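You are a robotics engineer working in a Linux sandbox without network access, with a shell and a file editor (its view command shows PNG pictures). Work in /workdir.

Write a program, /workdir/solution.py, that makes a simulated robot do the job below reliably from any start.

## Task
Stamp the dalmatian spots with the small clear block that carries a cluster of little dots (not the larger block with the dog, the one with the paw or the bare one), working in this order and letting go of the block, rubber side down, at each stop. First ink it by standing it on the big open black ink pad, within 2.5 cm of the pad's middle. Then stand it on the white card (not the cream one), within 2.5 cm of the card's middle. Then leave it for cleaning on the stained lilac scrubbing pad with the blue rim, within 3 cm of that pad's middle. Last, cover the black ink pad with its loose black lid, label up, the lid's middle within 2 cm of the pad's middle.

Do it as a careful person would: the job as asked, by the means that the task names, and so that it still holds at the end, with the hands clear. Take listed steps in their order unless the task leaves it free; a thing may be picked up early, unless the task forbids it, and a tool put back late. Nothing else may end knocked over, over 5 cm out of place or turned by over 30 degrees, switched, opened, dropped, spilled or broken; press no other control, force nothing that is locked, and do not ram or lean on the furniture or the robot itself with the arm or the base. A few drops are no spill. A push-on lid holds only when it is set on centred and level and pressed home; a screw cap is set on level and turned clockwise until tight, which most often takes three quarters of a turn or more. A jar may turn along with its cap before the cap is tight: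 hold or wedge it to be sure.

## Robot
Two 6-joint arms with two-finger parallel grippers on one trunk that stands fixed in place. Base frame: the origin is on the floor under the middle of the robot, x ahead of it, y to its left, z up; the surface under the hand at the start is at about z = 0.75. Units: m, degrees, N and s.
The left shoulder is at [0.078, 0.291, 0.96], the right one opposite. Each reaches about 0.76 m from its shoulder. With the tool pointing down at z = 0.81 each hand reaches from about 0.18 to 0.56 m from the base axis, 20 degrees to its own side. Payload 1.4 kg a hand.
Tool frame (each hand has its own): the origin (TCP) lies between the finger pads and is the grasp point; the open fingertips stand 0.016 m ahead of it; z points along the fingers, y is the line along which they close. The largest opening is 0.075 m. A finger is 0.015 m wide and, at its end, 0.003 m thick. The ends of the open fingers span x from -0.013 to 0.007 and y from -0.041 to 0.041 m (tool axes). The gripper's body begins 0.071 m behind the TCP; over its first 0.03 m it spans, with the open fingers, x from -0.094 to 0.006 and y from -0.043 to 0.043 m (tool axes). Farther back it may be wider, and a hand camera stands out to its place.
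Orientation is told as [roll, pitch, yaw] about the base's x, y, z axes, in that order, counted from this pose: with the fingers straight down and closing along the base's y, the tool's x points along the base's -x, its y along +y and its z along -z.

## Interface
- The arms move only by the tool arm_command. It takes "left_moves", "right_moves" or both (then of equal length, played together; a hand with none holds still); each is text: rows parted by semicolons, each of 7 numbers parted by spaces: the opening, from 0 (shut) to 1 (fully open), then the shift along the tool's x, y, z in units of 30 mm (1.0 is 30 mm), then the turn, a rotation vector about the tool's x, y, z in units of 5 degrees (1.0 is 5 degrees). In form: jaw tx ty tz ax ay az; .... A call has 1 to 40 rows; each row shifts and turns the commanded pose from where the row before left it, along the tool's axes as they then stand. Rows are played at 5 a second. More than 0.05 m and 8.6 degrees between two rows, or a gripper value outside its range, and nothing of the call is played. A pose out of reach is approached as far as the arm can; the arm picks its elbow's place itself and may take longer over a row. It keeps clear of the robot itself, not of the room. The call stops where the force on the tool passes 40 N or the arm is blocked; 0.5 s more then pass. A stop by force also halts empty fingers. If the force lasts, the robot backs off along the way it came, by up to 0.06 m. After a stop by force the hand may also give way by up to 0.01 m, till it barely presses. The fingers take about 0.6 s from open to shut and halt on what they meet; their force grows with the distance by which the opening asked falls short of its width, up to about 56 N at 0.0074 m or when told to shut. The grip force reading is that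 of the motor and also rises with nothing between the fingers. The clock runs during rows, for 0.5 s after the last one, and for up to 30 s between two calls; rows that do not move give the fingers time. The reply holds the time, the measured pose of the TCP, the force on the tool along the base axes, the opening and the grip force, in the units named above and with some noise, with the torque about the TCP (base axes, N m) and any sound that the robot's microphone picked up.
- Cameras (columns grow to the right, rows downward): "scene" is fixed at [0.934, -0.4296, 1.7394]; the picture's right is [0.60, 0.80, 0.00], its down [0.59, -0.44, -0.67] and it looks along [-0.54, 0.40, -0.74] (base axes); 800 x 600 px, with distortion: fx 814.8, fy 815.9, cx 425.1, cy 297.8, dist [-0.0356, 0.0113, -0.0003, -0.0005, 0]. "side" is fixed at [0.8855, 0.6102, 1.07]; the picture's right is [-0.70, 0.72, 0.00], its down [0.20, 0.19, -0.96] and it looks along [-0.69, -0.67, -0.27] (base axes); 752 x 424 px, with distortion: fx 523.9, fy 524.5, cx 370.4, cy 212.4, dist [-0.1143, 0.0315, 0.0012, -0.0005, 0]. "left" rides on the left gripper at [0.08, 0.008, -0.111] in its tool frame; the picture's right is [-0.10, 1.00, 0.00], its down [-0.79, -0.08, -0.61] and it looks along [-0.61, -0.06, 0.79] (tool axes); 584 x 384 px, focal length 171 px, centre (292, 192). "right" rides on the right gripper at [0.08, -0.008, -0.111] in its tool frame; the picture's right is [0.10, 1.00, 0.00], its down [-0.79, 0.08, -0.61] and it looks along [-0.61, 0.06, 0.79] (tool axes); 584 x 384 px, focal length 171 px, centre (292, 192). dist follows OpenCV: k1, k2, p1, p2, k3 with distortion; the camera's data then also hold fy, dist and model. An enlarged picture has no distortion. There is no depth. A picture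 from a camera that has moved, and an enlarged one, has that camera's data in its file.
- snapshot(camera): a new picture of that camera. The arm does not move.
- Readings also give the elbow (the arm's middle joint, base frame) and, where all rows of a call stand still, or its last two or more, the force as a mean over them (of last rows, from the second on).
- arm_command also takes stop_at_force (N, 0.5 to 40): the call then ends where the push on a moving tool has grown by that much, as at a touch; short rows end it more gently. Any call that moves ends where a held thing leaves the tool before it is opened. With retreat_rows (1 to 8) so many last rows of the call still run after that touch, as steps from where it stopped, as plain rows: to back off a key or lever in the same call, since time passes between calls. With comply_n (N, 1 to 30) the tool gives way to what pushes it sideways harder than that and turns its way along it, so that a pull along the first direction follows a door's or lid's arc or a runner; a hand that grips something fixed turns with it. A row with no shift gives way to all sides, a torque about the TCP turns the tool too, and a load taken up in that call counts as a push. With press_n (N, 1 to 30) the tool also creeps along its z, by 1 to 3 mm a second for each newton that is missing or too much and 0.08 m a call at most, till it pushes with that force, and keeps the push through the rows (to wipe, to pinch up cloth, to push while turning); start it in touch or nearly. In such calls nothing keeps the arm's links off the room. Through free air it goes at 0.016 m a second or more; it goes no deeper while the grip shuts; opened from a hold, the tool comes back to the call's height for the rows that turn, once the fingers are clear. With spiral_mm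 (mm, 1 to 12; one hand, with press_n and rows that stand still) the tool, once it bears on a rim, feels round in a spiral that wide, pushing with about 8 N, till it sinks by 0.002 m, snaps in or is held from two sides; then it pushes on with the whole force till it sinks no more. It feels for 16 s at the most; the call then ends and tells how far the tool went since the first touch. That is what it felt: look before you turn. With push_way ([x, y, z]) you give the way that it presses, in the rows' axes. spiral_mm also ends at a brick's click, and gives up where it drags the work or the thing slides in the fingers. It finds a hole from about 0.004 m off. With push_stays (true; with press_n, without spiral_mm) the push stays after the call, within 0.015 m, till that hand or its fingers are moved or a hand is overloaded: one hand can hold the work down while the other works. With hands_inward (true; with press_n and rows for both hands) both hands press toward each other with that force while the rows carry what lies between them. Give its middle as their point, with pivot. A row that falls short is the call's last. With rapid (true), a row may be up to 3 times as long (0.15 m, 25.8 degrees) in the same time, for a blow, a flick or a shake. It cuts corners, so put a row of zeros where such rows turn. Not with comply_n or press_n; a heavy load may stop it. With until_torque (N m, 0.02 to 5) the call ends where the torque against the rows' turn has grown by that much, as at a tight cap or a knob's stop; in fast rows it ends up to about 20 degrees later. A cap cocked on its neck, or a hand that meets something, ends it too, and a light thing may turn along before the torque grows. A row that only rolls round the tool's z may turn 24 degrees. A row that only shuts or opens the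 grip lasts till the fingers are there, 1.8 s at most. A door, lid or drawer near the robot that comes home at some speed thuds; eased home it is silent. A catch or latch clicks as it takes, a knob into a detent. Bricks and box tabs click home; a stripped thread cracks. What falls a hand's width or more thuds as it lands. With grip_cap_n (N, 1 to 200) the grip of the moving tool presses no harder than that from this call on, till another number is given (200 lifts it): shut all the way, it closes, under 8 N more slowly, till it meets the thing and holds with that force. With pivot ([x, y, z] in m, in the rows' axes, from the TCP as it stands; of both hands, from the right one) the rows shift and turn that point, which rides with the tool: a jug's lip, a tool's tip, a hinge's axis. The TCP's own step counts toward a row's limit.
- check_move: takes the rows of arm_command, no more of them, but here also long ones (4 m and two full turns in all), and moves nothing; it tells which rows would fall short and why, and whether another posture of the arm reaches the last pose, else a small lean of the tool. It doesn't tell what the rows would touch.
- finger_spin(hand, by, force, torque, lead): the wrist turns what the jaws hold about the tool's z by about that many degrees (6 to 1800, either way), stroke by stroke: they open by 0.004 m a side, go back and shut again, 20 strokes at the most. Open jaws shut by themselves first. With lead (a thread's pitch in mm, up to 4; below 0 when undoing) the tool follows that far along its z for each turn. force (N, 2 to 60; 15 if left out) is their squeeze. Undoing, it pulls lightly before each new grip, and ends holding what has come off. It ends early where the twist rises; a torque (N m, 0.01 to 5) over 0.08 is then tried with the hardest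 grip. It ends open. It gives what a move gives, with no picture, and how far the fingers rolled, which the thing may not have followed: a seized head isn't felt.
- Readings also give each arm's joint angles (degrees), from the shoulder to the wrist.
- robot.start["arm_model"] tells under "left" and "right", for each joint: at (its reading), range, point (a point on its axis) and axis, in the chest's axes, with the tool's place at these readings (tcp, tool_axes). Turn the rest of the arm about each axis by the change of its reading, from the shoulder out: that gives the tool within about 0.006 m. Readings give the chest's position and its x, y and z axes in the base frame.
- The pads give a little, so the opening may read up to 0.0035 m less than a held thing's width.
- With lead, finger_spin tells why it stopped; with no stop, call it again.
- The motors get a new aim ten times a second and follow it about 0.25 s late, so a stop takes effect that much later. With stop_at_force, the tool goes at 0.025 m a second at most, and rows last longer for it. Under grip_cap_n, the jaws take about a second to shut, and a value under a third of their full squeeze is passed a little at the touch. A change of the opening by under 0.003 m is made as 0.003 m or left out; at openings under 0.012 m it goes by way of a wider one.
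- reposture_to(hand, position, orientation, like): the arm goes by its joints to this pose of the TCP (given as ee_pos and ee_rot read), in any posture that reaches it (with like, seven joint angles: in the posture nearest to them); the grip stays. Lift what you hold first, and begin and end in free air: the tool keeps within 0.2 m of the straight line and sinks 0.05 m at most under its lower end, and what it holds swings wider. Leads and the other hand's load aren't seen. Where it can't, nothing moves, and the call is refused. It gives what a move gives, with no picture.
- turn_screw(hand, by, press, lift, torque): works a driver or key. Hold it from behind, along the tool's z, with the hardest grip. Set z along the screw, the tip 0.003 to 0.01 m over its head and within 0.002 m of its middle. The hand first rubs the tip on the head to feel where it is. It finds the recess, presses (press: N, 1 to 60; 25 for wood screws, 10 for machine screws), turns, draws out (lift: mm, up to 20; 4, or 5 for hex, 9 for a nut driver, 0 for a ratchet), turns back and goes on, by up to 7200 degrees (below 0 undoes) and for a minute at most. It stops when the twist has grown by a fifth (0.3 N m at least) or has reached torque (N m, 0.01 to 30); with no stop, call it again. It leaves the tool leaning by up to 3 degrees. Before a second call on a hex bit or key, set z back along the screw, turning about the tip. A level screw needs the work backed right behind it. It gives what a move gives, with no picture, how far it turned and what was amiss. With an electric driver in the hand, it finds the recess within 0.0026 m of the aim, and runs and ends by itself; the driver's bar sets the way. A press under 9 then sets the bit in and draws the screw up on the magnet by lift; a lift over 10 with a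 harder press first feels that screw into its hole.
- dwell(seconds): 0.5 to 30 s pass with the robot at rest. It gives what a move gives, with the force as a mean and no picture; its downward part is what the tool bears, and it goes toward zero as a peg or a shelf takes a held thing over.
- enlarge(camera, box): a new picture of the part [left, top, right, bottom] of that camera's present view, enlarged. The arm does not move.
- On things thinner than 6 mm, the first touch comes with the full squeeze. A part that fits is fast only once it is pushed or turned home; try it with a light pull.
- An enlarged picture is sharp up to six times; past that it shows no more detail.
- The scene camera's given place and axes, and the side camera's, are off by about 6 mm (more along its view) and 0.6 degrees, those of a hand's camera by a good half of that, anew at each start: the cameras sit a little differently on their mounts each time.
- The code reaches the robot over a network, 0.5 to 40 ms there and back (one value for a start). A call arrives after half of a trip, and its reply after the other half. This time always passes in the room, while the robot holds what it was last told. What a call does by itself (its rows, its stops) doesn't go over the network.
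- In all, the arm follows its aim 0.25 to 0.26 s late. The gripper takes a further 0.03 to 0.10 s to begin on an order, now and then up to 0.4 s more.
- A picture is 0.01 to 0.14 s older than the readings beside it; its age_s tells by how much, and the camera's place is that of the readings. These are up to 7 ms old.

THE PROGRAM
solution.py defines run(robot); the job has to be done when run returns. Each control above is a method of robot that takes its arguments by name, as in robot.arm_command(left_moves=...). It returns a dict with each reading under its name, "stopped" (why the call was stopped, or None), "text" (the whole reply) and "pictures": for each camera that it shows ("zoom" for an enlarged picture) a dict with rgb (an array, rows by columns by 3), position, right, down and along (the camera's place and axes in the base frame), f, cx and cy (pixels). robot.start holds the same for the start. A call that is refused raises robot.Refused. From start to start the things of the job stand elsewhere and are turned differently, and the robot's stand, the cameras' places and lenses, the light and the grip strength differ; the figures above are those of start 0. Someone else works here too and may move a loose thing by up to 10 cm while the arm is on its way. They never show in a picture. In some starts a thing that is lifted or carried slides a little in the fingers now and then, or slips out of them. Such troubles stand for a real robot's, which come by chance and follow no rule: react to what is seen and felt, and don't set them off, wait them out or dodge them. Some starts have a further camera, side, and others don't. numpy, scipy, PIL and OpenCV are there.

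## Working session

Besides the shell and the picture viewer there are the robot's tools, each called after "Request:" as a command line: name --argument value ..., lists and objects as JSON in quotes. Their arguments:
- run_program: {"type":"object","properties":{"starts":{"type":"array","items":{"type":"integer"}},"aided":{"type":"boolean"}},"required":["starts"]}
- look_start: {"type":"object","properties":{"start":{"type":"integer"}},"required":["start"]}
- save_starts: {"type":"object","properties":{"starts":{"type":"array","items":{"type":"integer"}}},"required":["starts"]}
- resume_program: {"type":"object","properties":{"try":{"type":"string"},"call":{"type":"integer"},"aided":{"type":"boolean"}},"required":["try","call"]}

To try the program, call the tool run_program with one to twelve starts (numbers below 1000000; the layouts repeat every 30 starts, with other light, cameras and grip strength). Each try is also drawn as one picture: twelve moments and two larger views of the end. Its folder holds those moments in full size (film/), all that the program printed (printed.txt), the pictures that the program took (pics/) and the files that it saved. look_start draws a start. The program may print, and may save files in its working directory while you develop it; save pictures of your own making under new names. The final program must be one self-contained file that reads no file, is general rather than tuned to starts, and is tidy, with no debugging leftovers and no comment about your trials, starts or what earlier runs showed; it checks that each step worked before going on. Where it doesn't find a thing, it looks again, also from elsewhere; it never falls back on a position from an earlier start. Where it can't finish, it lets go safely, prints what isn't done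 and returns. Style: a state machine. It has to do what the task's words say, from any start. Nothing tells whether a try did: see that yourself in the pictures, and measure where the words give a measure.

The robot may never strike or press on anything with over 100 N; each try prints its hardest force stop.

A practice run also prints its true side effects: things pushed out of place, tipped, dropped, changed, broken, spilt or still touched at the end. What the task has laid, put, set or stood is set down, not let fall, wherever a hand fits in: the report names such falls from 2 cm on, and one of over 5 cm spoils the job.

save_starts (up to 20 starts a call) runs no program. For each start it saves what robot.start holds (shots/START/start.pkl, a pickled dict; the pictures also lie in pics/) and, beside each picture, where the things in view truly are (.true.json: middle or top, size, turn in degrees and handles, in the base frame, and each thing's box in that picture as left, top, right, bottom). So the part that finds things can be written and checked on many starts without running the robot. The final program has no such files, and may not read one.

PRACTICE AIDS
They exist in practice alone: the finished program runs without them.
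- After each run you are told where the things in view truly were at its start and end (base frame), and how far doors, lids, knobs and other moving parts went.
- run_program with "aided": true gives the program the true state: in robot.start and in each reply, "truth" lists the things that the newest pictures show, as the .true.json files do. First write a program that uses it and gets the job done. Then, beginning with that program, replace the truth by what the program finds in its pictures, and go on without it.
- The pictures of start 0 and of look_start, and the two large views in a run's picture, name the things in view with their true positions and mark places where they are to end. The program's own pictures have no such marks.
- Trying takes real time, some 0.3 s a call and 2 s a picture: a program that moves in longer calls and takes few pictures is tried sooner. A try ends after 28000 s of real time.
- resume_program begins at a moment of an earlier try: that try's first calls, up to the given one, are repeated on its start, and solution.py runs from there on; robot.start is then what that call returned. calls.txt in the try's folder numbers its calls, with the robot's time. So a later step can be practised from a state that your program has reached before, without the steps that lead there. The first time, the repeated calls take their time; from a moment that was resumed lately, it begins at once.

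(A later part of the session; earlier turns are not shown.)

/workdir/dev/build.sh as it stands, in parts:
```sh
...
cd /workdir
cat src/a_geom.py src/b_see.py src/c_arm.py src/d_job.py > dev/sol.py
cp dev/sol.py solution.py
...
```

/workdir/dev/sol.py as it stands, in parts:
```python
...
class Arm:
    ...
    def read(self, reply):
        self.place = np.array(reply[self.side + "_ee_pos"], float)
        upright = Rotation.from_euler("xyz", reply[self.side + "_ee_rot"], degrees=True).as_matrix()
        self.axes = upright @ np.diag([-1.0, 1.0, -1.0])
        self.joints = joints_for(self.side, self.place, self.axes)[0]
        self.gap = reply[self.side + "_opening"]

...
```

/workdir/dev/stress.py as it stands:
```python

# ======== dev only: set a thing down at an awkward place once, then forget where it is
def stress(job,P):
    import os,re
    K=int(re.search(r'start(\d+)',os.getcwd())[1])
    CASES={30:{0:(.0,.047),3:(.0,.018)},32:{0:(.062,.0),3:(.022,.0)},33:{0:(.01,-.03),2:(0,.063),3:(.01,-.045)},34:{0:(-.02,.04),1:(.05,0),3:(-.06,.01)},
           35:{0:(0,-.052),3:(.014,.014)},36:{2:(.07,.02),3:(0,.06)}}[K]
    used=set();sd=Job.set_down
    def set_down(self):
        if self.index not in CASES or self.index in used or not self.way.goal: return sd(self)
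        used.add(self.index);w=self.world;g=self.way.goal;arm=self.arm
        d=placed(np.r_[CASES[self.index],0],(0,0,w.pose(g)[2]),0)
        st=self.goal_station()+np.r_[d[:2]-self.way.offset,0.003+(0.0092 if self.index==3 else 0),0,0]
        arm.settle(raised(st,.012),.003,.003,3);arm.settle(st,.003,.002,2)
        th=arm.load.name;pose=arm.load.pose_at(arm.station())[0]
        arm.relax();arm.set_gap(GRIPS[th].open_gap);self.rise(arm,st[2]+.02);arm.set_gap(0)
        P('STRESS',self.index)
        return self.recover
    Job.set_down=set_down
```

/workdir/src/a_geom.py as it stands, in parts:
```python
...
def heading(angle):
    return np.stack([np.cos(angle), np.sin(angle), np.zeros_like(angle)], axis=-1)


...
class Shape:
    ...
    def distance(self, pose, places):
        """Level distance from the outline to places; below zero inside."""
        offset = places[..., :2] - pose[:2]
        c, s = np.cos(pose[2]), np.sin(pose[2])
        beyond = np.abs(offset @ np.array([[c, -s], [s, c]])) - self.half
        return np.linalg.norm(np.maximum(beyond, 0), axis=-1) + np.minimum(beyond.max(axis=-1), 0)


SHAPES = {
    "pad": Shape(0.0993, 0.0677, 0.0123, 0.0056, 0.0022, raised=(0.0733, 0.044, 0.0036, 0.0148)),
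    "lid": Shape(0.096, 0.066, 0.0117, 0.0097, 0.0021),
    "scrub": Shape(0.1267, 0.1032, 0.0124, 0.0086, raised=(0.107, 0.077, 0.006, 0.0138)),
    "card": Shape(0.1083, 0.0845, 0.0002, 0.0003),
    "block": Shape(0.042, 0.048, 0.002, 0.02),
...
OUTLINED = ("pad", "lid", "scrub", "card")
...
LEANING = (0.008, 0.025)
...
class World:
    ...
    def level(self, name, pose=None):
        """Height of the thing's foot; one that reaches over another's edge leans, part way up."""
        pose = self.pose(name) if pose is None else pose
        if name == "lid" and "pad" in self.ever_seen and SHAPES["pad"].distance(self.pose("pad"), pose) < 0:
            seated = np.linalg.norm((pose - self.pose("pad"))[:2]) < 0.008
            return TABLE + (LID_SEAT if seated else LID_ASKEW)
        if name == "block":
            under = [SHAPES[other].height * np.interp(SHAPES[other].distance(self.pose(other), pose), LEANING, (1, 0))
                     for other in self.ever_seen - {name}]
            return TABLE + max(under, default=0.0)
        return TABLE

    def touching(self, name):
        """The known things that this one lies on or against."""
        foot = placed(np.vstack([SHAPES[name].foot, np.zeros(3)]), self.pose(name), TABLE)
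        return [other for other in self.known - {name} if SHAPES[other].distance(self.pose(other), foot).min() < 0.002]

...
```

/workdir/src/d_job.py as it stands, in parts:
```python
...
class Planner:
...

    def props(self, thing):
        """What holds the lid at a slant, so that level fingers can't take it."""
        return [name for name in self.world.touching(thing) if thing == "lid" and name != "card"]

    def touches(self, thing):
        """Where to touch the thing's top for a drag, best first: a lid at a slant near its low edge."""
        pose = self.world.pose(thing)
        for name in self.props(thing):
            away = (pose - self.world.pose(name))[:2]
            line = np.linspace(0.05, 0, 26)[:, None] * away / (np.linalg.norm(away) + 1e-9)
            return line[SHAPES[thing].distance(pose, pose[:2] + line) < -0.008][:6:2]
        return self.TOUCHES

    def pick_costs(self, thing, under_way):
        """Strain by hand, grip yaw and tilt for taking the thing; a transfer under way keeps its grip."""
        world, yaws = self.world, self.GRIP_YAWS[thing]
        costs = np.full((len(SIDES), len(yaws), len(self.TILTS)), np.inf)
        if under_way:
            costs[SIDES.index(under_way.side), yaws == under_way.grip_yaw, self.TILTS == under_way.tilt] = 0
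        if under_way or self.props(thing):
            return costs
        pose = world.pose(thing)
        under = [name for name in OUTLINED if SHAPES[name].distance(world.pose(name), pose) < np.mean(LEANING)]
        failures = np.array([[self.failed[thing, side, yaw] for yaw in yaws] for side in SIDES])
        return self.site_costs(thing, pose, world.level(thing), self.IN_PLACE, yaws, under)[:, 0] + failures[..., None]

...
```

```bash
cd /workdir; python - <<'E'
import re
p='src/a_geom.py';s=open(p).read()
s=s.replace('''SHAPES["pad"].distance(self.pose("pad"), pose) < 0:
            seated''','''SHAPES["pad"].distance(self.pose("pad"), pose) < 0.028:
            seated''')
open(p,'w').write(s)
p='src/d_job.py';s=open(p).read()
old=s[s.index('    def props(self, thing):'):s.index('    def touches(self, thing):')]
new='''    def props(self, thing):
        """What lifts one long side of the lid, so that level fingers can't take it."""
        pose = self.world.pose(thing)
        across = heading(pose[2] + np.pi / 2)[:2]
        return [name for name in self.world.touching(thing) if thing == "lid" and name != "card"
                and abs(across @ (self.world.pose(name) - pose)[:2]) > 0.011]

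'''
s=s.replace(old,new)
s=s.replace('''        under = [name for name in OUTLINED if SHAPES[name].distance(world.pose(name), pose) < np.mean(LEANING)]
''','''        under = [name for name in OUTLINED if SHAPES[name].distance(world.pose(name), pose) < np.mean(LEANING)]
''')
open(p,'w').write(s)
E
cat src/b_see.py
```

```text
# ---------------------------------------------------------------- seeing

class Camera:
    """A lens at a place; the columns of axes are right, down and along."""

    def __init__(self, picture, place, axes):
        self.place, self.axes = place, axes
        self.focal = np.array([picture["f"], picture.get("fy") or picture["f"]])
        self.centre = np.array([picture["cx"], picture["cy"]]) - 0.5
        self.dist = picture.get("dist")

    def depth(self, points):
        return (points - self.place) @ self.axes[:, 2]

    def scale(self, point):
        """Pixels to the metre at that point."""
        return self.focal[0] / max(self.depth(point), 0.02)

    def project(self, points):
        local = (points - self.place) @ self.axes
        slope = local[..., :2] / np.maximum(local[..., 2:], 0.005)
        if self.dist is not None:
            k1, k2, p1, p2, k3 = self.dist
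            x, y = slope[..., :1], slope[..., 1:]
            r2 = np.minimum(x * x + y * y, 1.5)
            slope = slope * (1 + r2 * (k1 + r2 * (k2 + r2 * k3))) + np.concatenate(
                [2 * p1 * x * y + p2 * (r2 + 2 * x * x), p1 * (r2 + 2 * y * y) + 2 * p2 * x * y], axis=-1)
        return slope * self.focal + self.centre

    def through_block(self, points, top):
        """Where on the block's top face the camera sees points that lie under the acrylic."""
        away = points[..., :2] - self.place[:2]
        far = np.linalg.norm(away, axis=-1) + 1e-9
        inside = 0.0
        for _ in range(3):
            sine = (far - inside) / np.hypot(far - inside, self.place[2] - top) / ACRYLIC_INDEX
            inside = (top - points[..., 2]) * sine / np.sqrt(1 - sine**2)
        seen = points[..., :2] - away * (inside / far)[..., None]
        return np.concatenate([seen, np.full(far.shape + (1,), top)], axis=-1)


def picture_axes(picture):
    u, _, v = np.linalg.svd(np.c_[picture["right"], picture["down"], picture["along"]])
    return u @ v


def sample(image, pixels):
    """The image's values at these pixels; zero outside it."""
    grid = np.clip(pixels, -9, 9999).astype(np.float32)
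    if grid.ndim == 3:
        return cv2.remap(image, grid, None, cv2.INTER_LINEAR)
    return cv2.remap(image, grid[None], None, cv2.INTER_LINEAR)[0]


def level_grid(centre, span, cell, level):
    """Points of a level square; columns run along x and rows along y."""
    steps = cell * np.arange(-round(span / cell), round(span / cell) + 1)
    x, y = np.meshgrid(centre[0] + steps, centre[1] + steps)
    return np.dstack([x, y, np.full(x.shape, level)])


def steepest_rise(image, pixels, normals, reach):
    """The place of the steepest rise within reach of each pixel along its normal, and its size."""
    steps = np.arange(-reach - 1, reach + 1.1, 0.5)
    profile = sample(image, pixels[:, None] + steps[:, None] * normals[:, None])
    rise = profile[:, 4:] - profile[:, :-4]
    best = rise.argmax(axis=1)
    inner = np.clip(best, 1, rise.shape[1] - 2)
    before, peak, after = (rise[np.arange(len(rise)), inner + k] for k in (-1, 0, 1))
    between = np.clip((after - before) / (2 * (2 * peak - before - after) + 1e-9), -1, 1)
    offset = steps[0] + 1 + 0.5 * (inner + between)
    return pixels + offset[:, None] * normals, np.where(best == inner, peak, 0)


def fit_mount(arm, pictures):
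    """How the hand's camera sits on the tool (shift, turn), from the edges of the open fingers."""
    grey = [picture["rgb"].mean(axis=2) for picture in pictures]
    image = cv2.GaussianBlur(np.max([g / np.percentile(g, 70) for g in grey], axis=0).astype(np.float32), (0, 0), 1)
    place, axes = arm.to_tool(pictures[-1])
    share = (np.arange(6)[:, None, None] + 0.5) / 6
    way = np.diff(FINGER_EDGE, axis=0)
    points = (FINGER_EDGE[:-1] + share * way).reshape(-1, 3)
    ways = np.tile(way, (len(share), 1))
    points, ways = np.vstack([points, points * [1, -1, 1]]), np.vstack([ways, ways * [-1, 1, -1]])

    def pixels(mount, at):
        return Camera(pictures[-1], place + mount[:3], turn(mount[3:]) @ axes).project(at)

    prior = np.diag(1 / np.array([0.003] * 3 + [0.003] * 3) ** 2)
    mount = np.zeros(6)
    for reach in (24, 18, 12, 8, 5, 4, 4):
        now = pixels(mount, points)
        along = pixels(mount, points + 0.01 * ways) - now
        normals = along[:, ::-1] * [1, -1] / np.linalg.norm(along, axis=1, keepdims=True)
        found, rise = steepest_rise(image, now, normals, reach)
        miss = dot(now - found, normals)
        slopes = np.stack([dot(pixels(mount + step, points) - now, normals) / 1e-5 for step in 1e-5 * np.eye(6)], 1)
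        weighted = slopes.T * ((rise > 0.04) / (1 + (4 * miss / reach) ** 2))
        mount = np.linalg.solve(prior + weighted @ slopes, weighted @ (slopes @ mount - miss))
    return mount


class View:
    """One picture, with its camera as the filter sees it and a mask of what the robot hides."""

    def __init__(self, name, picture, world, arms):
        self.name, self.picture, self.world = name, picture, world
        self.rgb = np.asarray(picture["rgb"], np.float32)
        self.place, self.axes = np.array(picture["position"], float), picture_axes(picture)
        self.arm = arms.get(name)
        if self.arm:
            place, axes = self.arm.to_tool(picture)
            self.place, self.axes = place + self.arm.mount[:3], turn(self.arm.mount[3:]) @ axes
            self.joints = self.arm.joints
        self.clear = np.zeros(self.rgb.shape[:2], np.float32)
        self.clear[2:-2, 2:-2] = 1
        for arm in arms.values():
            self.hide_arm(arm)

    def camera(self, state=None):
        state = self.world.state if state is None else state
        if self.arm:
            place, axes = self.world.true_tool(self.name, self.joints, state)
            return Camera(self.picture, place + axes @ self.place, axes @ self.axes)
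        error = state[self.world.slot[self.name]]
        return Camera(self.picture, self.place + error[:3], turn(error[3:]) @ self.axes)

    def hide(self, pixels, margin):
        hull = cv2.convexHull(np.clip(pixels, -9999, 9999).round().astype(np.int32))
        cv2.fillConvexPoly(self.clear, hull, 0)
        cv2.polylines(self.clear, [hull], True, 0, int(np.clip(2 * margin, 1, 200)))

    def hide_solid(self, points, margin):
        camera = self.camera()
        if camera.depth(points).min() > 0.005:
            self.hide(camera.project(points), margin * camera.scale(points.mean(axis=0)))

    def hide_arm(self, arm):
        place, axes = self.world.true_tool(arm.side, arm.joints)
        own = arm is self.arm
        solids = list(finger_points(arm.gap))
        if own:
            camera = self.camera()
            self.hide(PALM_IN_VIEW * camera.focal + camera.centre, 1)
        else:
            solids += [PALM, np.vstack([CAMERA_BOX, -WRIST_TO_TCP])]
            points = links_at(arm.side, arm.joints)[0][:-1] + [place + axes @ PALM.mean(axis=0)]
            for link in zip(points, points[1:]):
                self.hide_solid(np.array(link), 0.05)
        for solid in solids:
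            self.hide_solid(place + solid @ axes.T, 0.0015 if own else 0.008)

    def hide_thing(self, name, pose, level):
        self.hide_solid(placed(SHAPES[name].points, pose, level), 0.004)

    def shows(self, pixels):
        return sample(self.clear, pixels) > 0.99

    def steepness(self, points):
        """The sine of the angle at which the camera looks down on these points."""
        sight = self.camera().place - points.mean(axis=0)
        return sight[2] / np.linalg.norm(sight)

    def shows_from_above(self, points):
        return self.steepness(points) > 0.62 and self.shows(self.camera().project(points)).mean() > 0.8

    def bare(self, places):
        """For each place, whether the desk round it shows no edges."""
        grey = np.log(cv2.GaussianBlur(self.rgb.mean(axis=2), (0, 0), 1) + 25)
        around = level_grid((0, 0), 0.055, 0.002, TABLE).reshape(-1, 3)
        pixels = self.camera().project(around + np.c_[places, np.zeros(len(places))][:, None])
        busy = sample(np.linalg.norm(slopes_of(grey), axis=2), pixels) > 0.035
        return (busy & self.shows(pixels)).mean(axis=1) < 0.01

    def edge_image(self, name):
        """An image that rises by about 1 across the thing's outline, going outward."""
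        grey = self.rgb.mean(axis=2)
        if name == "card":
            image = -6 * np.log(grey + 25)
        elif name == "scrub":
            image = 5 * (self.rgb[..., 0] - self.rgb[..., 2]) / (grey + 20)
        else:
            image = grey / 90
        return cv2.GaussianBlur(image, (0, 0), 0.8)


class OutlineFinder:
    """Finds the ink pad, the lid, the scrubbing pad or the card in a view by outline and colour."""

    CELL, DIRECTIONS = 0.002, 16
    FAINTEST = {"pad": 0.12, "lid": 0.12, "scrub": 0.12, "card": 0.33}
    Edges = namedtuple("Edges", "points normals found strong share")

    def __init__(self, view, name):
        self.view, self.name, self.world, self.shape = view, name, view.world, SHAPES[name]
        self.image = view.edge_image(name)

    def responses(self, grid):
        """For each direction a map of where an edge faces that way, and one of what is in sight."""
        camera = self.view.camera()
        layers = []
        for height in (0.0, self.shape.rim):
            pixels = camera.project(grid + height * UP)
            flat = cv2.GaussianBlur(sample(self.image, pixels), (0, 0), 0.8)
            slope = np.dstack([cv2.Sobel(flat, cv2.CV_32F, 1, 0), cv2.Sobel(flat, cv2.CV_32F, 0, 1)]) / 2.5
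            layers.append((slope, cv2.erode(np.float32(self.view.shows(pixels)), np.ones((3, 3)))))
        maps = []
        for normal in heading(np.arange(self.DIRECTIONS) * 2 * np.pi / self.DIRECTIONS):
            far_side = (grid - camera.place) @ normal > 0
            slope = np.where(far_side[..., None], layers[1][0], layers[0][0])
            seen = np.where(far_side, layers[1][1], layers[0][1])
            rise = slope @ np.float32(normal[:2])
            edge = np.clip(rise / 0.4, 0, 1) * (rise > 0.9 * np.linalg.norm(slope, axis=2)) * seen
            edge = cv2.GaussianBlur(cv2.dilate(edge, np.ones((5, 5))), (0, 0), 1) * seen
            maps.append(np.dstack([edge, seen])[::2, ::2])
        return maps

    def candidates(self, centre, span):
        """The poses round the centre at which the outline matches best."""
        border = int(np.hypot(*self.shape.half) / (2 * self.CELL)) + 1
        grid = level_grid(centre, span + 2 * self.CELL * border, self.CELL, TABLE)
        maps = self.responses(grid)
        places = grid[::2, ::2][border:-border, border:-border]
        size = len(places)
        ring = np.vstack([self.shape.foot, self.shape.foot[:1]])
        length = np.r_[0, np.cumsum(np.linalg.norm(np.diff(ring, axis=0), axis=1))]
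        stops = np.linspace(0, length[-1], 41)
        ring = np.stack([np.interp(stops, length, ring[:, k]) for k in range(3)], axis=1)
        yaws = np.radians(np.arange(0, 180, 7.5))
        scores = []
        for yaw in yaws:
            points = placed(ring, (0, 0, yaw), 0)[:, :2]
            way = np.diff(points, axis=0)
            facing = np.round(np.arctan2(-way[:, 0], way[:, 1]) / (2 * np.pi) * self.DIRECTIONS).astype(int)
            cells = np.round((points[1:] + points[:-1]) / (4 * self.CELL)).astype(int) + border
            total = sum(maps[k][row:row + size, col:col + size] for k, (col, row) in zip(facing, cells))
            scores.append(total[..., 0] / (total[..., 1] + 8))
        best = np.max(scores, axis=0)
        rows, cols = np.nonzero((best == ndimage.maximum_filter(best, 7)) & (best > 0.38))
        for k in np.argsort(-best[rows, cols])[:6]:
            row, col = rows[k], cols[k]
            yield np.r_[places[row, col, :2], yaws[np.argmax([score[row, col] for score in scores])]]

    def colours_match(self, state, pose):
        """Whether the top face has this thing's colours against the desk round it; None if it is hidden."""
        camera, level = self.view.camera(state), self.world.level(self.name, pose)

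        def colours(points):
            pixels = camera.project(placed(points, pose, level))
            return sample(self.view.rgb, pixels)[self.view.shows(pixels)] + 5

        def patch(half_length, ys):
            return colours(np.array([(x, y, self.shape.height) for y in ys
                                     for x in np.linspace(-half_length, half_length, 9)]))

        desk = colours(self.shape.foot * np.r_[1 + 0.016 / self.shape.half, 1])
        top = patch(0.7 * self.shape.half[0], np.linspace(-0.6, 0.6, 7) * self.shape.half[1])
        if len(desk) < 4 or len(top) < 10:
            return None
        desk = np.percentile(desk, 60, axis=0)
        top = top / desk
        bright = top.mean(axis=1)
        red, green, blue = np.median(top, axis=0) / np.median(bright)
        if self.name == "pad":
            return bool(np.mean(bright < 0.55) > 0.88)
        if self.name == "scrub":
            return bool(blue - green > 0.08 and red > green - 0.02)
        if self.name == "card":
            return bool(np.mean(bright > 1.0) > 0.75 and abs(blue - red) < 0.12)
        rim = colours(self.shape.foot * np.r_[1 - 0.004 / self.shape.half, 1] + self.shape.rim * UP) / desk
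        strips = [patch(0.033, [y, 2 * y]) / desk for y in (-0.01, 0.01)]
        return bool(len(rim) > 5 and np.mean(rim.mean(axis=1) < 0.55) > 0.6
                    and any(len(strip) > 5 and np.mean(strip.mean(axis=1) > 0.6) > 0.6 for strip in strips))

    def edges(self, state, level, reach):
        """Edges near the outline as it would look in that state."""
        camera, pose = self.view.camera(state), state[self.world.slot[self.name]]
        solid = placed(self.shape.points, pose, level)
        if camera.depth(solid).min() < 0.02:
            return None
        corners = camera.project(solid)
        hull = cv2.convexHull(np.float32(corners), returnPoints=False)[:, 0]
        hull = np.r_[hull, hull[0]]
        way = np.diff(corners[hull], axis=0)
        length = np.r_[0, np.cumsum(np.linalg.norm(way, axis=1))]
        stops = (np.arange(100) + 0.5) / 100 * length[-1]
        points = np.stack([np.interp(stops, length, self.shape.points[hull, k]) for k in range(3)], axis=1)
        way = way[np.searchsorted(length, stops) - 1]
        normals = way[:, ::-1] * [1, -1] / np.linalg.norm(way, axis=1, keepdims=True)
        pixels = camera.project(placed(points, pose, level))
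        reach = np.ceil(max(reach * camera.scale(solid.mean(axis=0)), 2))
        seen = np.all([self.view.shows(pixels + k * (reach + 1) * normals) for k in (-1, 0, 1)], axis=0)
        if seen.sum() < 20:
            return None
        found, rise = steepest_rise(self.image, pixels[seen], normals[seen], reach)
        strong = rise > max(self.FAINTEST[self.name], 0.25 * np.median(rise))
        return self.Edges(points[seen], normals[seen], found, strong, seen.mean())

    def refine(self, pose):
< truncated lines 301-324 >
...       return fit, edges.share, np.sum(np.abs(misses(fit.state)) < 2) / len(edges.points)

    def confirm(self, pose):
        """Take the thing to be near this pose if the picture bears that out."""
        world, name = self.world, self.name
        pose = world.turned_alike(name, pose)
        if name in world.known:
            fit, share, agree = self.refine(pose)
            if fit and fit.surprise < 22 and share > 0.28 and agree > 0.7:
                if self.colours_match(fit.state, fit.state[world.slot[name]]) is not False:
                    world.accept(fit)
                    return True
        before = world.state.copy(), world.cov.copy()
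        world.put(name, pose, world.ANYWHERE)
        fit, share, agree = self.refine(pose)
        if fit and share > 0.55 and agree > 0.72 and self.colours_match(fit.state, fit.state[world.slot[name]]):
            world.accept(fit)
            return True
        world.state, world.cov = before
        return False

    def find(self, wanted):
        """True if the thing is seen, False if it is gone from its place, None if the view can't tell."""
        world, name = self.world, self.name
        centre, span, verdict = np.mean(DESK, axis=1), np.ptp(DESK, axis=1).max() / 2, None
        if name in world.known:
            edges = self.edges(world.state, world.level(name), 0.004)
            if edges and self.confirm(world.pose(name)):
                return True
            centre, span = world.pose(name), 0.14
            if edges and edges.share > 0.45:
                unlike = self.colours_match(world.state, centre) is False
                verdict = False if unlike or edges.strong.mean() < 0.35 else None
            if verdict is None and not wanted:
                return None
        return any(on_desk(pose) and self.colours_match(world.state, pose) and self.confirm(pose)
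                   for pose in self.candidates(centre, span)) or verdict


def slopes_of(image):
    return np.dstack([cv2.Sobel(image, cv2.CV_32F, 1, 0), cv2.Sobel(image, cv2.CV_32F, 0, 1)]) / 8


def within_dots(points):
    return (DOTS[:, 2] - np.linalg.norm(points[..., None, :2] - DOTS[:, :2], axis=-1)).max(axis=-1)


def within_backing(points):
    """The stamp's clear backing follows the dots and joins the lone one by a stem."""
    first, way = DOTS[0, :2], DOTS[1, :2] - DOTS[0, :2]
    along = np.clip((points[..., :2] - first) @ way / (way @ way), 0, 1)
    stem = 0.0018 - np.linalg.norm(points[..., :2] - first - along[..., None] * way, axis=-1)
    return np.maximum(within_dots(points) + 0.0015, stem)


def within_rings(points):
    """On the card, the dots show only their rims."""
    return 0.0004 - np.abs(within_dots(points) - 0.0003)


def within_label(points):
    return (LABEL_HALF - np.abs(points[..., :2] - LABEL_MIDDLE)).min(axis=-1)


# A pattern on a thing: how far points lie within it, the colour mix in which it is brighter, how alike
# the whole or else one half of it has to look, and what the thing has to stand on for it to count.
Pattern = namedtuple("Pattern", "within mix faint least_whole least_half only_on", defaults=[None, None])
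LIGHT, PINK = np.float32([1, 1, 1]) / 3, np.float32([2, -1, -1]) / 2
PATTERNS = {"block": (Pattern(within_dots, -LIGHT, 0.01, 0.65, 0.77),
                      Pattern(within_dots, PINK, 0.004, 0.65, 0.77),
                      Pattern(within_rings, -LIGHT, 0.01, 0.53, only_on="card"),
                      Pattern(within_backing, LIGHT, 0.012, 0.76, only_on="pad")),
            "lid": (Pattern(within_label, LIGHT, 0.04, 0.75),)}


class PatternFinder:
    """Finds the small block by its dots, or the lid by the light strip of its label."""

    CELL = {"block": 0.0006, "lid": 0.0012}
    HALF = 42

    def __init__(self, view, name, pattern):
        self.view, self.name, self.pattern, self.world = view, name, pattern, view.world
        self.cell, self.shape = self.CELL[name], SHAPES[name]
        self.own_grid = level_grid((0, 0), self.HALF * self.cell, self.cell, 0)
        self.within = pattern.within(self.own_grid) / self.cell
        self.near = self.within > -4
        self.shade = cv2.GaussianBlur(np.float32(np.clip(self.within + 0.5, 0, 1)), (0, 0), 0.7)

    def on_top(self, camera, points, level):
        """Where on the thing's top face the pattern over these points of its foot shows."""
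        if self.name == "block":
            return camera.through_block(points + 0.0012 * UP, level + self.shape.height)
        return points + self.shape.height * UP

    def flattened(self, grid, level):
        """The picture over a grid at the thing's foot, and what of it is in sight."""
        camera = self.view.camera()
        pixels = camera.project(self.on_top(camera, grid, level))
        blur = np.clip(0.4 * self.cell * camera.scale(grid.mean(axis=(0, 1))), 0.3, 4)
        flat = cv2.GaussianBlur(sample(cv2.GaussianBlur(self.view.rgb, (0, 0), blur), pixels), (0, 0), 0.7)
        return np.log(flat + 25) @ self.pattern.mix, cv2.erode(np.float32(self.view.shows(pixels)), np.ones((5, 5)))

    def matches(self, centre, span, level, yaws):
        """The poses within span of the centre at which most of the pattern's edges are found."""
        half = self.HALF
        grid = level_grid(centre, span + half * self.cell, self.cell, level)
        flat, seen = self.flattened(grid, level)
        field = slopes_of(flat)
        field *= (seen / np.sqrt(dot(field, field) + self.pattern.faint**2))[..., None]
        best, best_yaw = -1.0, 0.0
        for yaw in yaws:
            warp = cv2.getRotationMatrix2D((half, half), -np.degrees(yaw), 1.0)
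            edges = slopes_of(cv2.warpAffine(self.shade, warp, self.shade.shape))
            score = cv2.matchTemplate(field, edges / np.linalg.norm(edges, axis=2).sum(), cv2.TM_CCORR)
            best, best_yaw = np.maximum(score, best), np.where(score > best, yaw, best_yaw)
        rows, cols = np.nonzero((best == ndimage.maximum_filter(best, 21)) & (best > 0.25))
        return [np.r_[grid[rows[k] + half, cols[k] + half, :2], best_yaw[rows[k], cols[k]]]
                for k in np.argsort(-best[rows, cols])[:4]]

    def likeness(self, flat, used, least_share):
        """Correlation of the pattern with the picture where it is used, apart from a gradual glare."""
        if used.sum() < least_share * self.near.sum():
            return 0.0
        values, glare = np.c_[flat[used], self.shade[used]], self.own_grid[used] + UP
        return np.corrcoef((values - glare @ np.linalg.lstsq(glare, values, rcond=None)[0]).T)[0, 1]

    def looks_alike(self, pose, level):
        """Whether the pattern shows at this pose; over an edge, only one half of it may."""
        grid, pattern = placed(self.own_grid, pose, level), self.pattern
        flat, seen = self.flattened(grid, level)
        on_face = self.shape.distance(pose, self.on_top(self.view.camera(), grid, level)) < -0.002
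        used = self.near & on_face & (seen > 0)
        if self.likeness(flat, used, 0.45) > pattern.least_whole:
            return True
        ramps = [self.own_grid @ way for way in heading(np.radians(np.arange(0, 360, 45)))]
        halves = [used & (ramp > np.median(ramp[self.near])) for ramp in ramps]
        return pattern.least_half and any(self.likeness(flat, half, 0.35) > pattern.least_half for half in halves)

    def has_body(self, pose, level):
        """Whether the lid's dark rim shows round the label, or the block's edges, which its print lacks."""
        grey = cv2.GaussianBlur(self.view.rgb.mean(axis=2), (0, 0), 0.8) + 25
        widths = np.linspace(-0.0015, 0.0015, 9) - (0.004 if self.name == "lid" else 0)
        rings = np.array([self.shape.foot * np.r_[1 + width / self.shape.half, 1] for width in widths])
        pixels = self.view.camera().project(placed(rings, pose, level + self.shape.height))
        across = sample(grey, pixels)[:, self.view.shows(pixels).all(axis=0)]
        if self.name == "block":
            return np.sum(across.max(axis=0) > 1.09 * across.min(axis=0)) > max(0.5 * across.shape[1], 6)
        label = placed(self.own_grid[self.within > 1], pose, level + self.shape.height)
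        light = np.median(sample(grey, self.view.camera().project(label)))
        return np.sum(across.min(axis=0) < 0.6 * light) > max(0.85 * across.shape[1], 12)

    def accept(self, pose, level):
        world, slot = self.world, self.world.slot[self.name]
        marks = 0.015 * heading(np.radians([0, 120, 240]))

        def pixels(state, pose):
            camera = self.view.camera(state)
            return camera.project(self.on_top(camera, placed(marks, pose, level), level)).ravel()

        pose = world.turned_alike(self.name, pose)
        found = pixels(world.state, pose)
        noise = 0.0007 * self.view.camera().scale(np.r_[pose[:2], level])

        def fitted():
            return world.fit(lambda state: (pixels(state, state[slot]) - found) / noise,
                             (self.view.name, self.name), world.state)

        if self.name not in world.known or fitted().surprise > 12:
            world.put(self.name, pose, world.ANYWHERE)
        world.accept(fitted())

    def can_be_at(self, place, margin=0.0):
        ground = self.pattern.only_on
        if ground is None:
            return on_desk(place, margin)
        outside = SHAPES[ground].distance(self.world.pose(ground), place)
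        return ground in self.world.ever_seen and outside < LEANING[0] + margin

    def find(self, centre, span, held_at=None):
        """Look within span of the centre; held_at is the level of a thing that is in the hand."""
        if not self.can_be_at(centre, 1.5 * span):
            return False
        first_level = held_at or self.world.level(self.name, centre)
        roughs = self.matches(centre, span, first_level, np.radians(np.arange(0, 360, 6)))
        if self.name == "lid":
            roughs.sort(key=lambda rough: np.linalg.norm((rough - centre)[:2]))
        for rough in roughs:
            level = held_at or self.world.level(self.name, rough)
            near = 0.003 + 2 * abs(level - first_level)
            for pose in self.matches(rough, near, level, rough[2] + np.radians(np.arange(-5, 5.1, 1)))[:1]:
                if self.looks_alike(pose, level) and self.can_be_at(pose) and self.has_body(pose, level):
                    self.accept(pose, level)
                    return True
        return False


def on_desk(place, margin=0.0):
    return all(low - margin < value < high + margin for value, (low, high) in zip(place, DESK))


class Eyes:
    """Takes pictures and brings what they show into the world."""

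    FINGER_BOX = [202, 140, 382, 258]
    # In a flatter view the lid's black wall passes for its top, and the label fits either way round.
    FLATTEST = {"block": 0.35, "lid": 0.6}

    def __init__(self, robot, world, arms):
        self.robot, self.world, self.arms = robot, world, arms
        self.fixed = [name for name in ("scene", "side") if name in robot.start["pictures"]]

    def view(self, camera):
        return View(camera, self.robot.snapshot(camera=camera)["pictures"][camera], self.world, self.arms)

    def fingers(self, side):
        return self.robot.enlarge(camera=side, box=self.FINGER_BOX)["pictures"]["zoom"]

    def enlarged(self, view, centre, span, flattest):
        """An enlarged view of a square of the desk, or None where this camera can't see it well."""
        square = level_grid(centre, span, span / 2, TABLE + 0.02).reshape(-1, 3)
        pixels = view.camera().project(square)
        if view.shows(pixels).mean() < 0.25 or view.steepness(square) < flattest:
            return None
        size = np.array(view.clear.shape[::-1])
        pixels = np.clip(pixels, 0, size)
        half = size / 2 * np.clip((np.ptp(pixels, axis=0) / size).max(), 1 / 6, 1)
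        middle = np.clip((pixels.min(axis=0) + pixels.max(axis=0)) / 2, half, size - half)
        box = [int(value) for value in np.r_[middle - half, middle + half]]
        picture = self.robot.enlarge(camera=view.name, box=box)["pictures"]["zoom"]
        return View(view.name, picture, self.world, self.arms)

    def outlines(self, view, wanted=None):
        """Look for each outlined thing in this view; gives the finder's verdict on the wanted one."""
        world, verdicts, on_top = self.world, {}, []
        for arm in self.arms.values():
            if arm.load:
                on_top.append(arm.load.name)
                view.hide_thing(arm.load.name, *arm.load.pose_at(arm.station()))
        for name in PATTERNS:
            if name in world.known and name not in on_top and (name == "block" or world.touching(name)):
                on_top.append(name)
                view.hide_thing(name, world.pose(name), world.level(name))
        for name in sorted(OUTLINED, key=lambda name: name not in world.known):
            if name not in on_top:
                verdicts[name] = OutlineFinder(view, name).find(name == wanted)
                if verdicts[name]:
                    world.seen(name)
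        return verdicts.get(wanted)

    def pattern(self, view, name, centre, span, held_at=None):
        """Whether an enlarged picture shows the block's dots or the lid's label within span of the centre."""
        close = self.enlarged(view, centre, span + SHAPES[name].half.max(), self.FLATTEST[name])
        found = close and any(PatternFinder(close, name, pattern).find(centre, span, held_at)
                              for pattern in PATTERNS[name])
        if found:
            self.world.seen(name)
        return found

    def look(self, cameras, wanted=None):
        """Look through one camera after the other till the wanted thing is seen; verdicts as the finder's."""
        world, verdict = self.world, None
        for camera in cameras:
            view = self.view(camera)
            in_sight = wanted in PATTERNS and view.shows_from_above(
                placed(SHAPES[wanted].points, world.pose(wanted), world.level(wanted)))
            outline = self.outlines(view, wanted)
            if outline or wanted in PATTERNS and self.pattern(self.again(view), wanted, world.pose(wanted), 0.035):
                return True
            if in_sight or outline is False:
                verdict = False
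        return verdict

    def again(self, view):
        """The same picture with only the robot masked."""
        return View(view.name, view.picture, self.world, self.arms)

    def sweep(self, cameras, name, near, tiles):
        """Go through enlarged pictures of the desk, from the likeliest place outward."""
        centres = [centre for centre in level_grid(near, 0.96, 0.16, TABLE).reshape(-1, 3) if on_desk(centre, 0.07)]
        centres.sort(key=lambda centre: np.linalg.norm(centre[:2] - near[:2]))
        views = (self.view(camera) for camera in cameras)
        return any(self.pattern(view, name, centre, 0.085) for view in views for centre in centres[:tiles])
```

```bash
cd /workdir; grep -n "0.028" src/a_geom.py; grep -n -A7 "def props" src/d_job.py; ls runs | tail -8; cat dev/build.sh; sed -n 298,327p src/b_see.py
```

```text
228:        if name == "lid" and "pad" in self.ever_seen and SHAPES["pad"].distance(self.pose("pad"), pose) < 0.028:
108:    def props(self, thing):
109-        """What lifts one long side of the lid, so that level fingers can't take it."""
110-        pose = self.world.pose(thing)
111-        across = heading(pose[2] + np.pi / 2)[:2]
112-        return [name for name in self.world.touching(thing) if thing == "lid" and name != "card"
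113-                and abs(across @ (self.world.pose(name) - pose)[:2]) > 0.011]
114-
115-    def touches(self, thing):
014_start45
014_start49
014_start53
014_start55
015_start30
015_start32
015_start33
015_start34
#!/bin/sh
cd /workdir
cat src/a_geom.py src/b_see.py src/c_arm.py src/d_job.py > dev/sol.py
cp dev/sol.py solution.py
[ "$1" = dev ] && cat dev/wrap.py >> solution.py
exit 0
        return self.Edges(points[seen], normals[seen], found, strong, seen.mean())

    def refine(self, pose):
        """Fit the outline from a rough pose: the fit, the share in sight and the share that agrees."""
        world, names = self.world, (self.view.name, self.name)
        slot, level = world.slot[self.name], world.level(self.name, pose)
        scale = self.view.camera().scale(np.r_[pose[:2], level])

        def pixels(state, points):
            return self.view.camera(state).project(placed(points, state[slot], level))

        start = world.state.copy()
        start[slot] = pose
        marks = self.shape.foot[::5]
        rough = pixels(start, marks)
        fit = world.fit(lambda state: (pixels(state, marks) - rough).ravel() / (0.003 * scale), names, start)
        noise = 0.25 + 0.0004 * scale
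        for reach in (0.007, 0.004, 0.002):
            edges = self.edges(fit.state, level, reach)
            if edges is None or edges.strong.sum() < 12:
                return None, 0.0, 0.0

            def misses(state, edges=edges):
                return dot(pixels(state, edges.points) - edges.found, edges.normals)[edges.strong] / noise

            fit = world.fit(misses, names, fit.state, outlier=reach / 0.0015, weight=0.2)
        return fit, edges.share, np.sum(np.abs(misses(fit.state)) < 2) / len(edges.points)

    def confirm(self, pose):
        """Take the thing to be near this pose if the picture bears that out."""
```

```bash
cd /workdir; sh dev/build.sh dev; cat dev/stress.py >> solution.py; python -c "import ast;ast.parse(open('solution.py').read())" && echo ok
```

```text
ok
```

Request:
run_program --starts '[32,34,35,36]' --aided true

```text
start 32: the program ran to its end; ended at 329 s after 262 calls; force stops 0; side effects: none; picture: runs/016_start32/film.png
truly, at the start (base frame, m): small acrylic block middle [0.669, -0.127, 0.762], turned -93.0 degrees; black ink pad middle [0.519, -0.019, 0.757], turned 107.0 degrees; white card scrap middle [0.633, 0.061, 0.75], its own corners [[0.591, 0.115, 0.75], [0.591, 0.007, 0.75], [0.675, 0.006, 0.75], [0.675, 0.114, 0.75]], 100% lying open; stamp scrubbing pad middle [0.422, 0.226, 0.757], turned -74.0 degrees; black ink pad lid middle [0.31, -0.191, 0.755], turned -90.0 degrees
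truly, at the end (base frame, m): small acrylic block middle [0.422, 0.229, 0.776], turned 77.0 degrees; black ink pad middle [0.523, -0.018, 0.757], turned 107.0 degrees; white card scrap middle [0.635, 0.059, 0.75], its own corners [[0.594, 0.113, 0.75], [0.593, 0.005, 0.75], [0.677, 0.005, 0.75], [0.678, 0.113, 0.75]], 100% lying open; stamp scrubbing pad middle [0.423, 0.226, 0.757], turned -74.0 degrees; black ink pad lid middle [0.527, -0.027, 0.766], turned -71.0 degrees; stamping platform lid middle [0.595, 0.49, 0.764], turned to -0.3 degrees (shut 0.0, open 180.0); stamping platform middle [0.599, 0.49, 0.759], turned -90.0 degrees; woof word stamp middle [0.615, 0.485, 0.76], turned 90.0 degrees
truly, parts that move: stamping platform lid turns from 0 (shut) to 180 (open) degrees: -0.3 at the start, -0.3 to -0.3 on the way, -0.3 at the end; mister pump head slides from 0 (shut) to 5 (open) mm: -0 at the start, -0 to -0 on the way, -0 at the end; stamp case lid turns from 0 (shut) to 178 (open) degrees: -0 at the start, -0 to -0 on the way, -0 at the end

start 34: the program ran to its end; ended at 350 s after 283 calls; force stops 0; side effects: none; picture: runs/016_start34/film.png
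truly, at the start (base frame, m): small acrylic block middle [0.62, -0.031, 0.762], turned 79.0 degrees; black ink pad middle [0.429, -0.143, 0.757], turned 112.0 degrees; white card scrap middle [0.633, 0.11, 0.75], its own corners [[0.591, 0.165, 0.75], [0.591, 0.057, 0.75], [0.675, 0.056, 0.75], [0.675, 0.164, 0.75]], 100% lying open; stamp scrubbing pad middle [0.403, 0.19, 0.757], turned -176.0 degrees; black ink pad lid middle [0.529, -0.227, 0.755], turned -90.0 degrees; bowl stamp middle [0.694, -0.315, 0.756], turned -90.0 degrees; stamp case lid middle [0.719, -0.315, 0.766], turned to -0.0 degrees (shut 0.0, open 178.0); stamp case middle [0.717, -0.315, 0.754], turned -90.0 degrees; bone stamp middle [0.74, -0.273, 0.756], turned -90.0 degrees; mister pump head middle [0.7, -0.475, 0.861], slid to -0.0 (shut 0.0, open 0.005); heart stamp middle [0.738, -0.355, 0.756], turned -90.0 degrees; dog stamp middle [0.722, -0.002, 0.769], turned -90.0 degrees; large acrylic block middle [0.723, -0.003, 0.758], turned 90.0 degrees; stamp cleaner mister middle [0.7, -0.475, 0.799], turned -90.0 degrees
truly, at the end (base frame, m): small acrylic block middle [0.405, 0.189, 0.776], turned 161.0 degrees; black ink pad middle [0.43, -0.151, 0.757], turned 113.0 degrees; white card scrap middle [0.635, 0.101, 0.75], its own corners [[0.594, 0.156, 0.75], [0.591, 0.048, 0.75], [0.675, 0.045, 0.75], [0.678, 0.153, 0.75]], 100% lying open; stamp scrubbing pad middle [0.406, 0.189, 0.757], turned -176.0 degrees; black ink pad lid middle [0.431, -0.156, 0.765], turned 114.0 degrees; stamping platform lid middle [0.595, 0.54, 0.764], turned to -0.3 degrees (shut 0.0, open 180.0); stamping platform middle [0.599, 0.54, 0.759], turned -90.0 degrees; woof word stamp middle [0.615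, 0.535, 0.76], turned 90.0 degrees; mister pump head middle [0.7, -0.475, 0.861], slid to -0.0 (shut 0.0, open 0.005); heat tool switch middle [0.633, -0.601, 0.806], slid to 0.0 (shut 0.0, open 0.014)
truly, parts that move: stamp case lid turns from 0 (shut) to 178 (open) degrees: -0 at the start, -0 to -0 on the way, -0 at the end; mister pump head slides from 0 (shut) to 5 (open) mm: -0 at the start, -0 to -0 on the way, -0 at the end; stamping platform lid turns from 0 (shut) to 180 (open) degrees: -0.3 at the start, -0.3 to -0.3 on the way, -0.3 at the end; heat tool switch slides from 0 (shut) to 14 (open) mm: 0 at the start, 0 to 0 on the way, 0 at the end

start 35: the program ran to its end; ended at 238 s after 179 calls; force stops 0; side effects: none; picture: runs/016_start35/film.png
truly, at the start (base frame, m): small acrylic block middle [0.576, -0.078, 0.762], turned 47.0 degrees; black ink pad middle [0.534, -0.177, 0.757], turned 89.0 degrees; white card scrap middle [0.633, 0.06, 0.75], its own corners [[0.591, 0.115, 0.75], [0.591, 0.007, 0.75], [0.675, 0.006, 0.75], [0.675, 0.114, 0.75]], 100% lying open; stamp scrubbing pad middle [0.414, 0.229, 0.757], turned -10.0 degrees; black ink pad lid middle [0.439, -0.109, 0.755], turned -90.0 degrees
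truly, at the end (base frame, m): small acrylic block middle [0.415, 0.229, 0.776], turned 170.0 degrees; black ink pad middle [0.537, -0.18, 0.757], turned 89.0 degrees; white card scrap middle [0.631, 0.062, 0.75], its own corners [[0.589, 0.116, 0.75], [0.59, 0.008, 0.75], [0.674, 0.008, 0.75], [0.673, 0.116, 0.75]], 100% lying open; stamp scrubbing pad middle [0.416, 0.229, 0.757], turned -10.0 degrees; black ink pad lid middle [0.552, -0.195, 0.767], turned 85.0 degrees; stamping platform lid middle [0.595, 0.49, 0.764], turned to -0.3 degrees (shut 0.0, open 180.0); stamping platform middle [0.599, 0.49, 0.759], turned -90.0 degrees; woof word stamp middle [0.615, 0.485, 0.76], turned 90.0 degrees; bowl stamp middle [0.694, -0.365, 0.756], turned -90.0 degrees; mister pump head middle [0.7, -0.525, 0.861], slid to -0.0 (shut 0.0, open 0.005)
truly, parts that move: stamping platform lid turns from 0 (shut) to 180 (open) degrees: -0.3 at the start, -0.3 to -0.3 on the way, -0.3 at the end; stamp case lid turns from 0 (shut) to 178 (open) degrees: -0 at the start, -0 to -0 on the way, -0 at the end; mister pump head slides from 0 (shut) to 5 (open) mm: -0 at the start, -0 to -0 on the way, -0 at the end
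Not done: covering the ink pad

start 36: the program ran to its end; ended at 436 s after 332 calls; force stops 0; side effects: none; picture: runs/016_start36/film.png
truly, at the start (base frame, m): small acrylic block middle [0.497, 0.01, 0.762], turned 5.0 degrees; black ink pad middle [0.407, -0.043, 0.757], turned -73.0 degrees; white card scrap middle [0.583, 0.16, 0.75], its own corners [[0.541, 0.215, 0.75], [0.541, 0.107, 0.75], [0.625, 0.106, 0.75], [0.625, 0.214, 0.75]], 100% lying open; stamp scrubbing pad middle [0.324, 0.265, 0.757], turned -83.0 degrees; black ink pad lid middle [0.275, -0.26, 0.755], turned -90.0 degrees; dog stamp middle [0.672, 0.048, 0.769], turned -90.0 degrees; large acrylic block middle [0.673, 0.047, 0.758], turned 90.0 degrees; bowl stamp middle [0.644, -0.265, 0.756], turned -90.0 degrees
truly, at the end (base frame, m): small acrylic block middle [0.326, 0.272, 0.776], turned -5.0 degrees; black ink pad middle [0.43, -0.095, 0.757], turned -73.0 degrees; white card scrap middle [0.584, 0.161, 0.75], its own corners [[0.543, 0.215, 0.75], [0.541, 0.107, 0.75], [0.625, 0.106, 0.75], [0.627, 0.214, 0.75]], 100% lying open; stamp scrubbing pad middle [0.324, 0.267, 0.757], turned -82.0 degrees; black ink pad lid middle [0.431, -0.096, 0.762], turned 107.0 degrees; mister pump head middle [0.65, -0.425, 0.861], slid to -0.0 (shut 0.0, open 0.005); heat tool switch middle [0.583, -0.551, 0.806], slid to 0.0 (shut 0.0, open 0.014); heat tool middle [0.572, -0.55, 0.775], turned -90.0 degrees; stamp cleaner mister middle [0.65, -0.425, 0.799], turned -90.0 degrees; stamping platform lid middle [0.545, 0.59, 0.764], turned to -0.3 degrees (shut 0.0, open 180.0); stamping platform middle [0.549, 0.59, 0.759], turned -90.0 degrees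; bowl stamp middle [0.644, -0.265, 0.756], turned -90.0 degrees; woof word stamp middle [0.565, 0.585, 0.76], turned 90.0 degrees; sponge middle [0.53, -0.645, 0.766]; stamp case lid middle [0.669, -0.265, 0.766], turned to -0.0 degrees (shut 0.0, open 178.0); stamp case middle [0.667, -0.265, 0.754], turned -90.0 degrees
truly, parts that move: stamping platform lid turns from 0 (shut) to 180 (open) degrees: -0.3 at the start, -0.3 to -0.3 on the way, -0.3 at the end; mister pump head slides from 0 (shut) to 5 (open) mm: -0 at the start, -0 to -0 on the way, -0 at the end; heat tool switch slides from 0 (shut) to 14 (open) mm: 0 at the start, 0 to 0 on the way, 0 at the end; stamp case lid turns from 0 (shut) to 178 (open) degrees: -0 at the start, -0 to -0 on the way, -0 at the end
```

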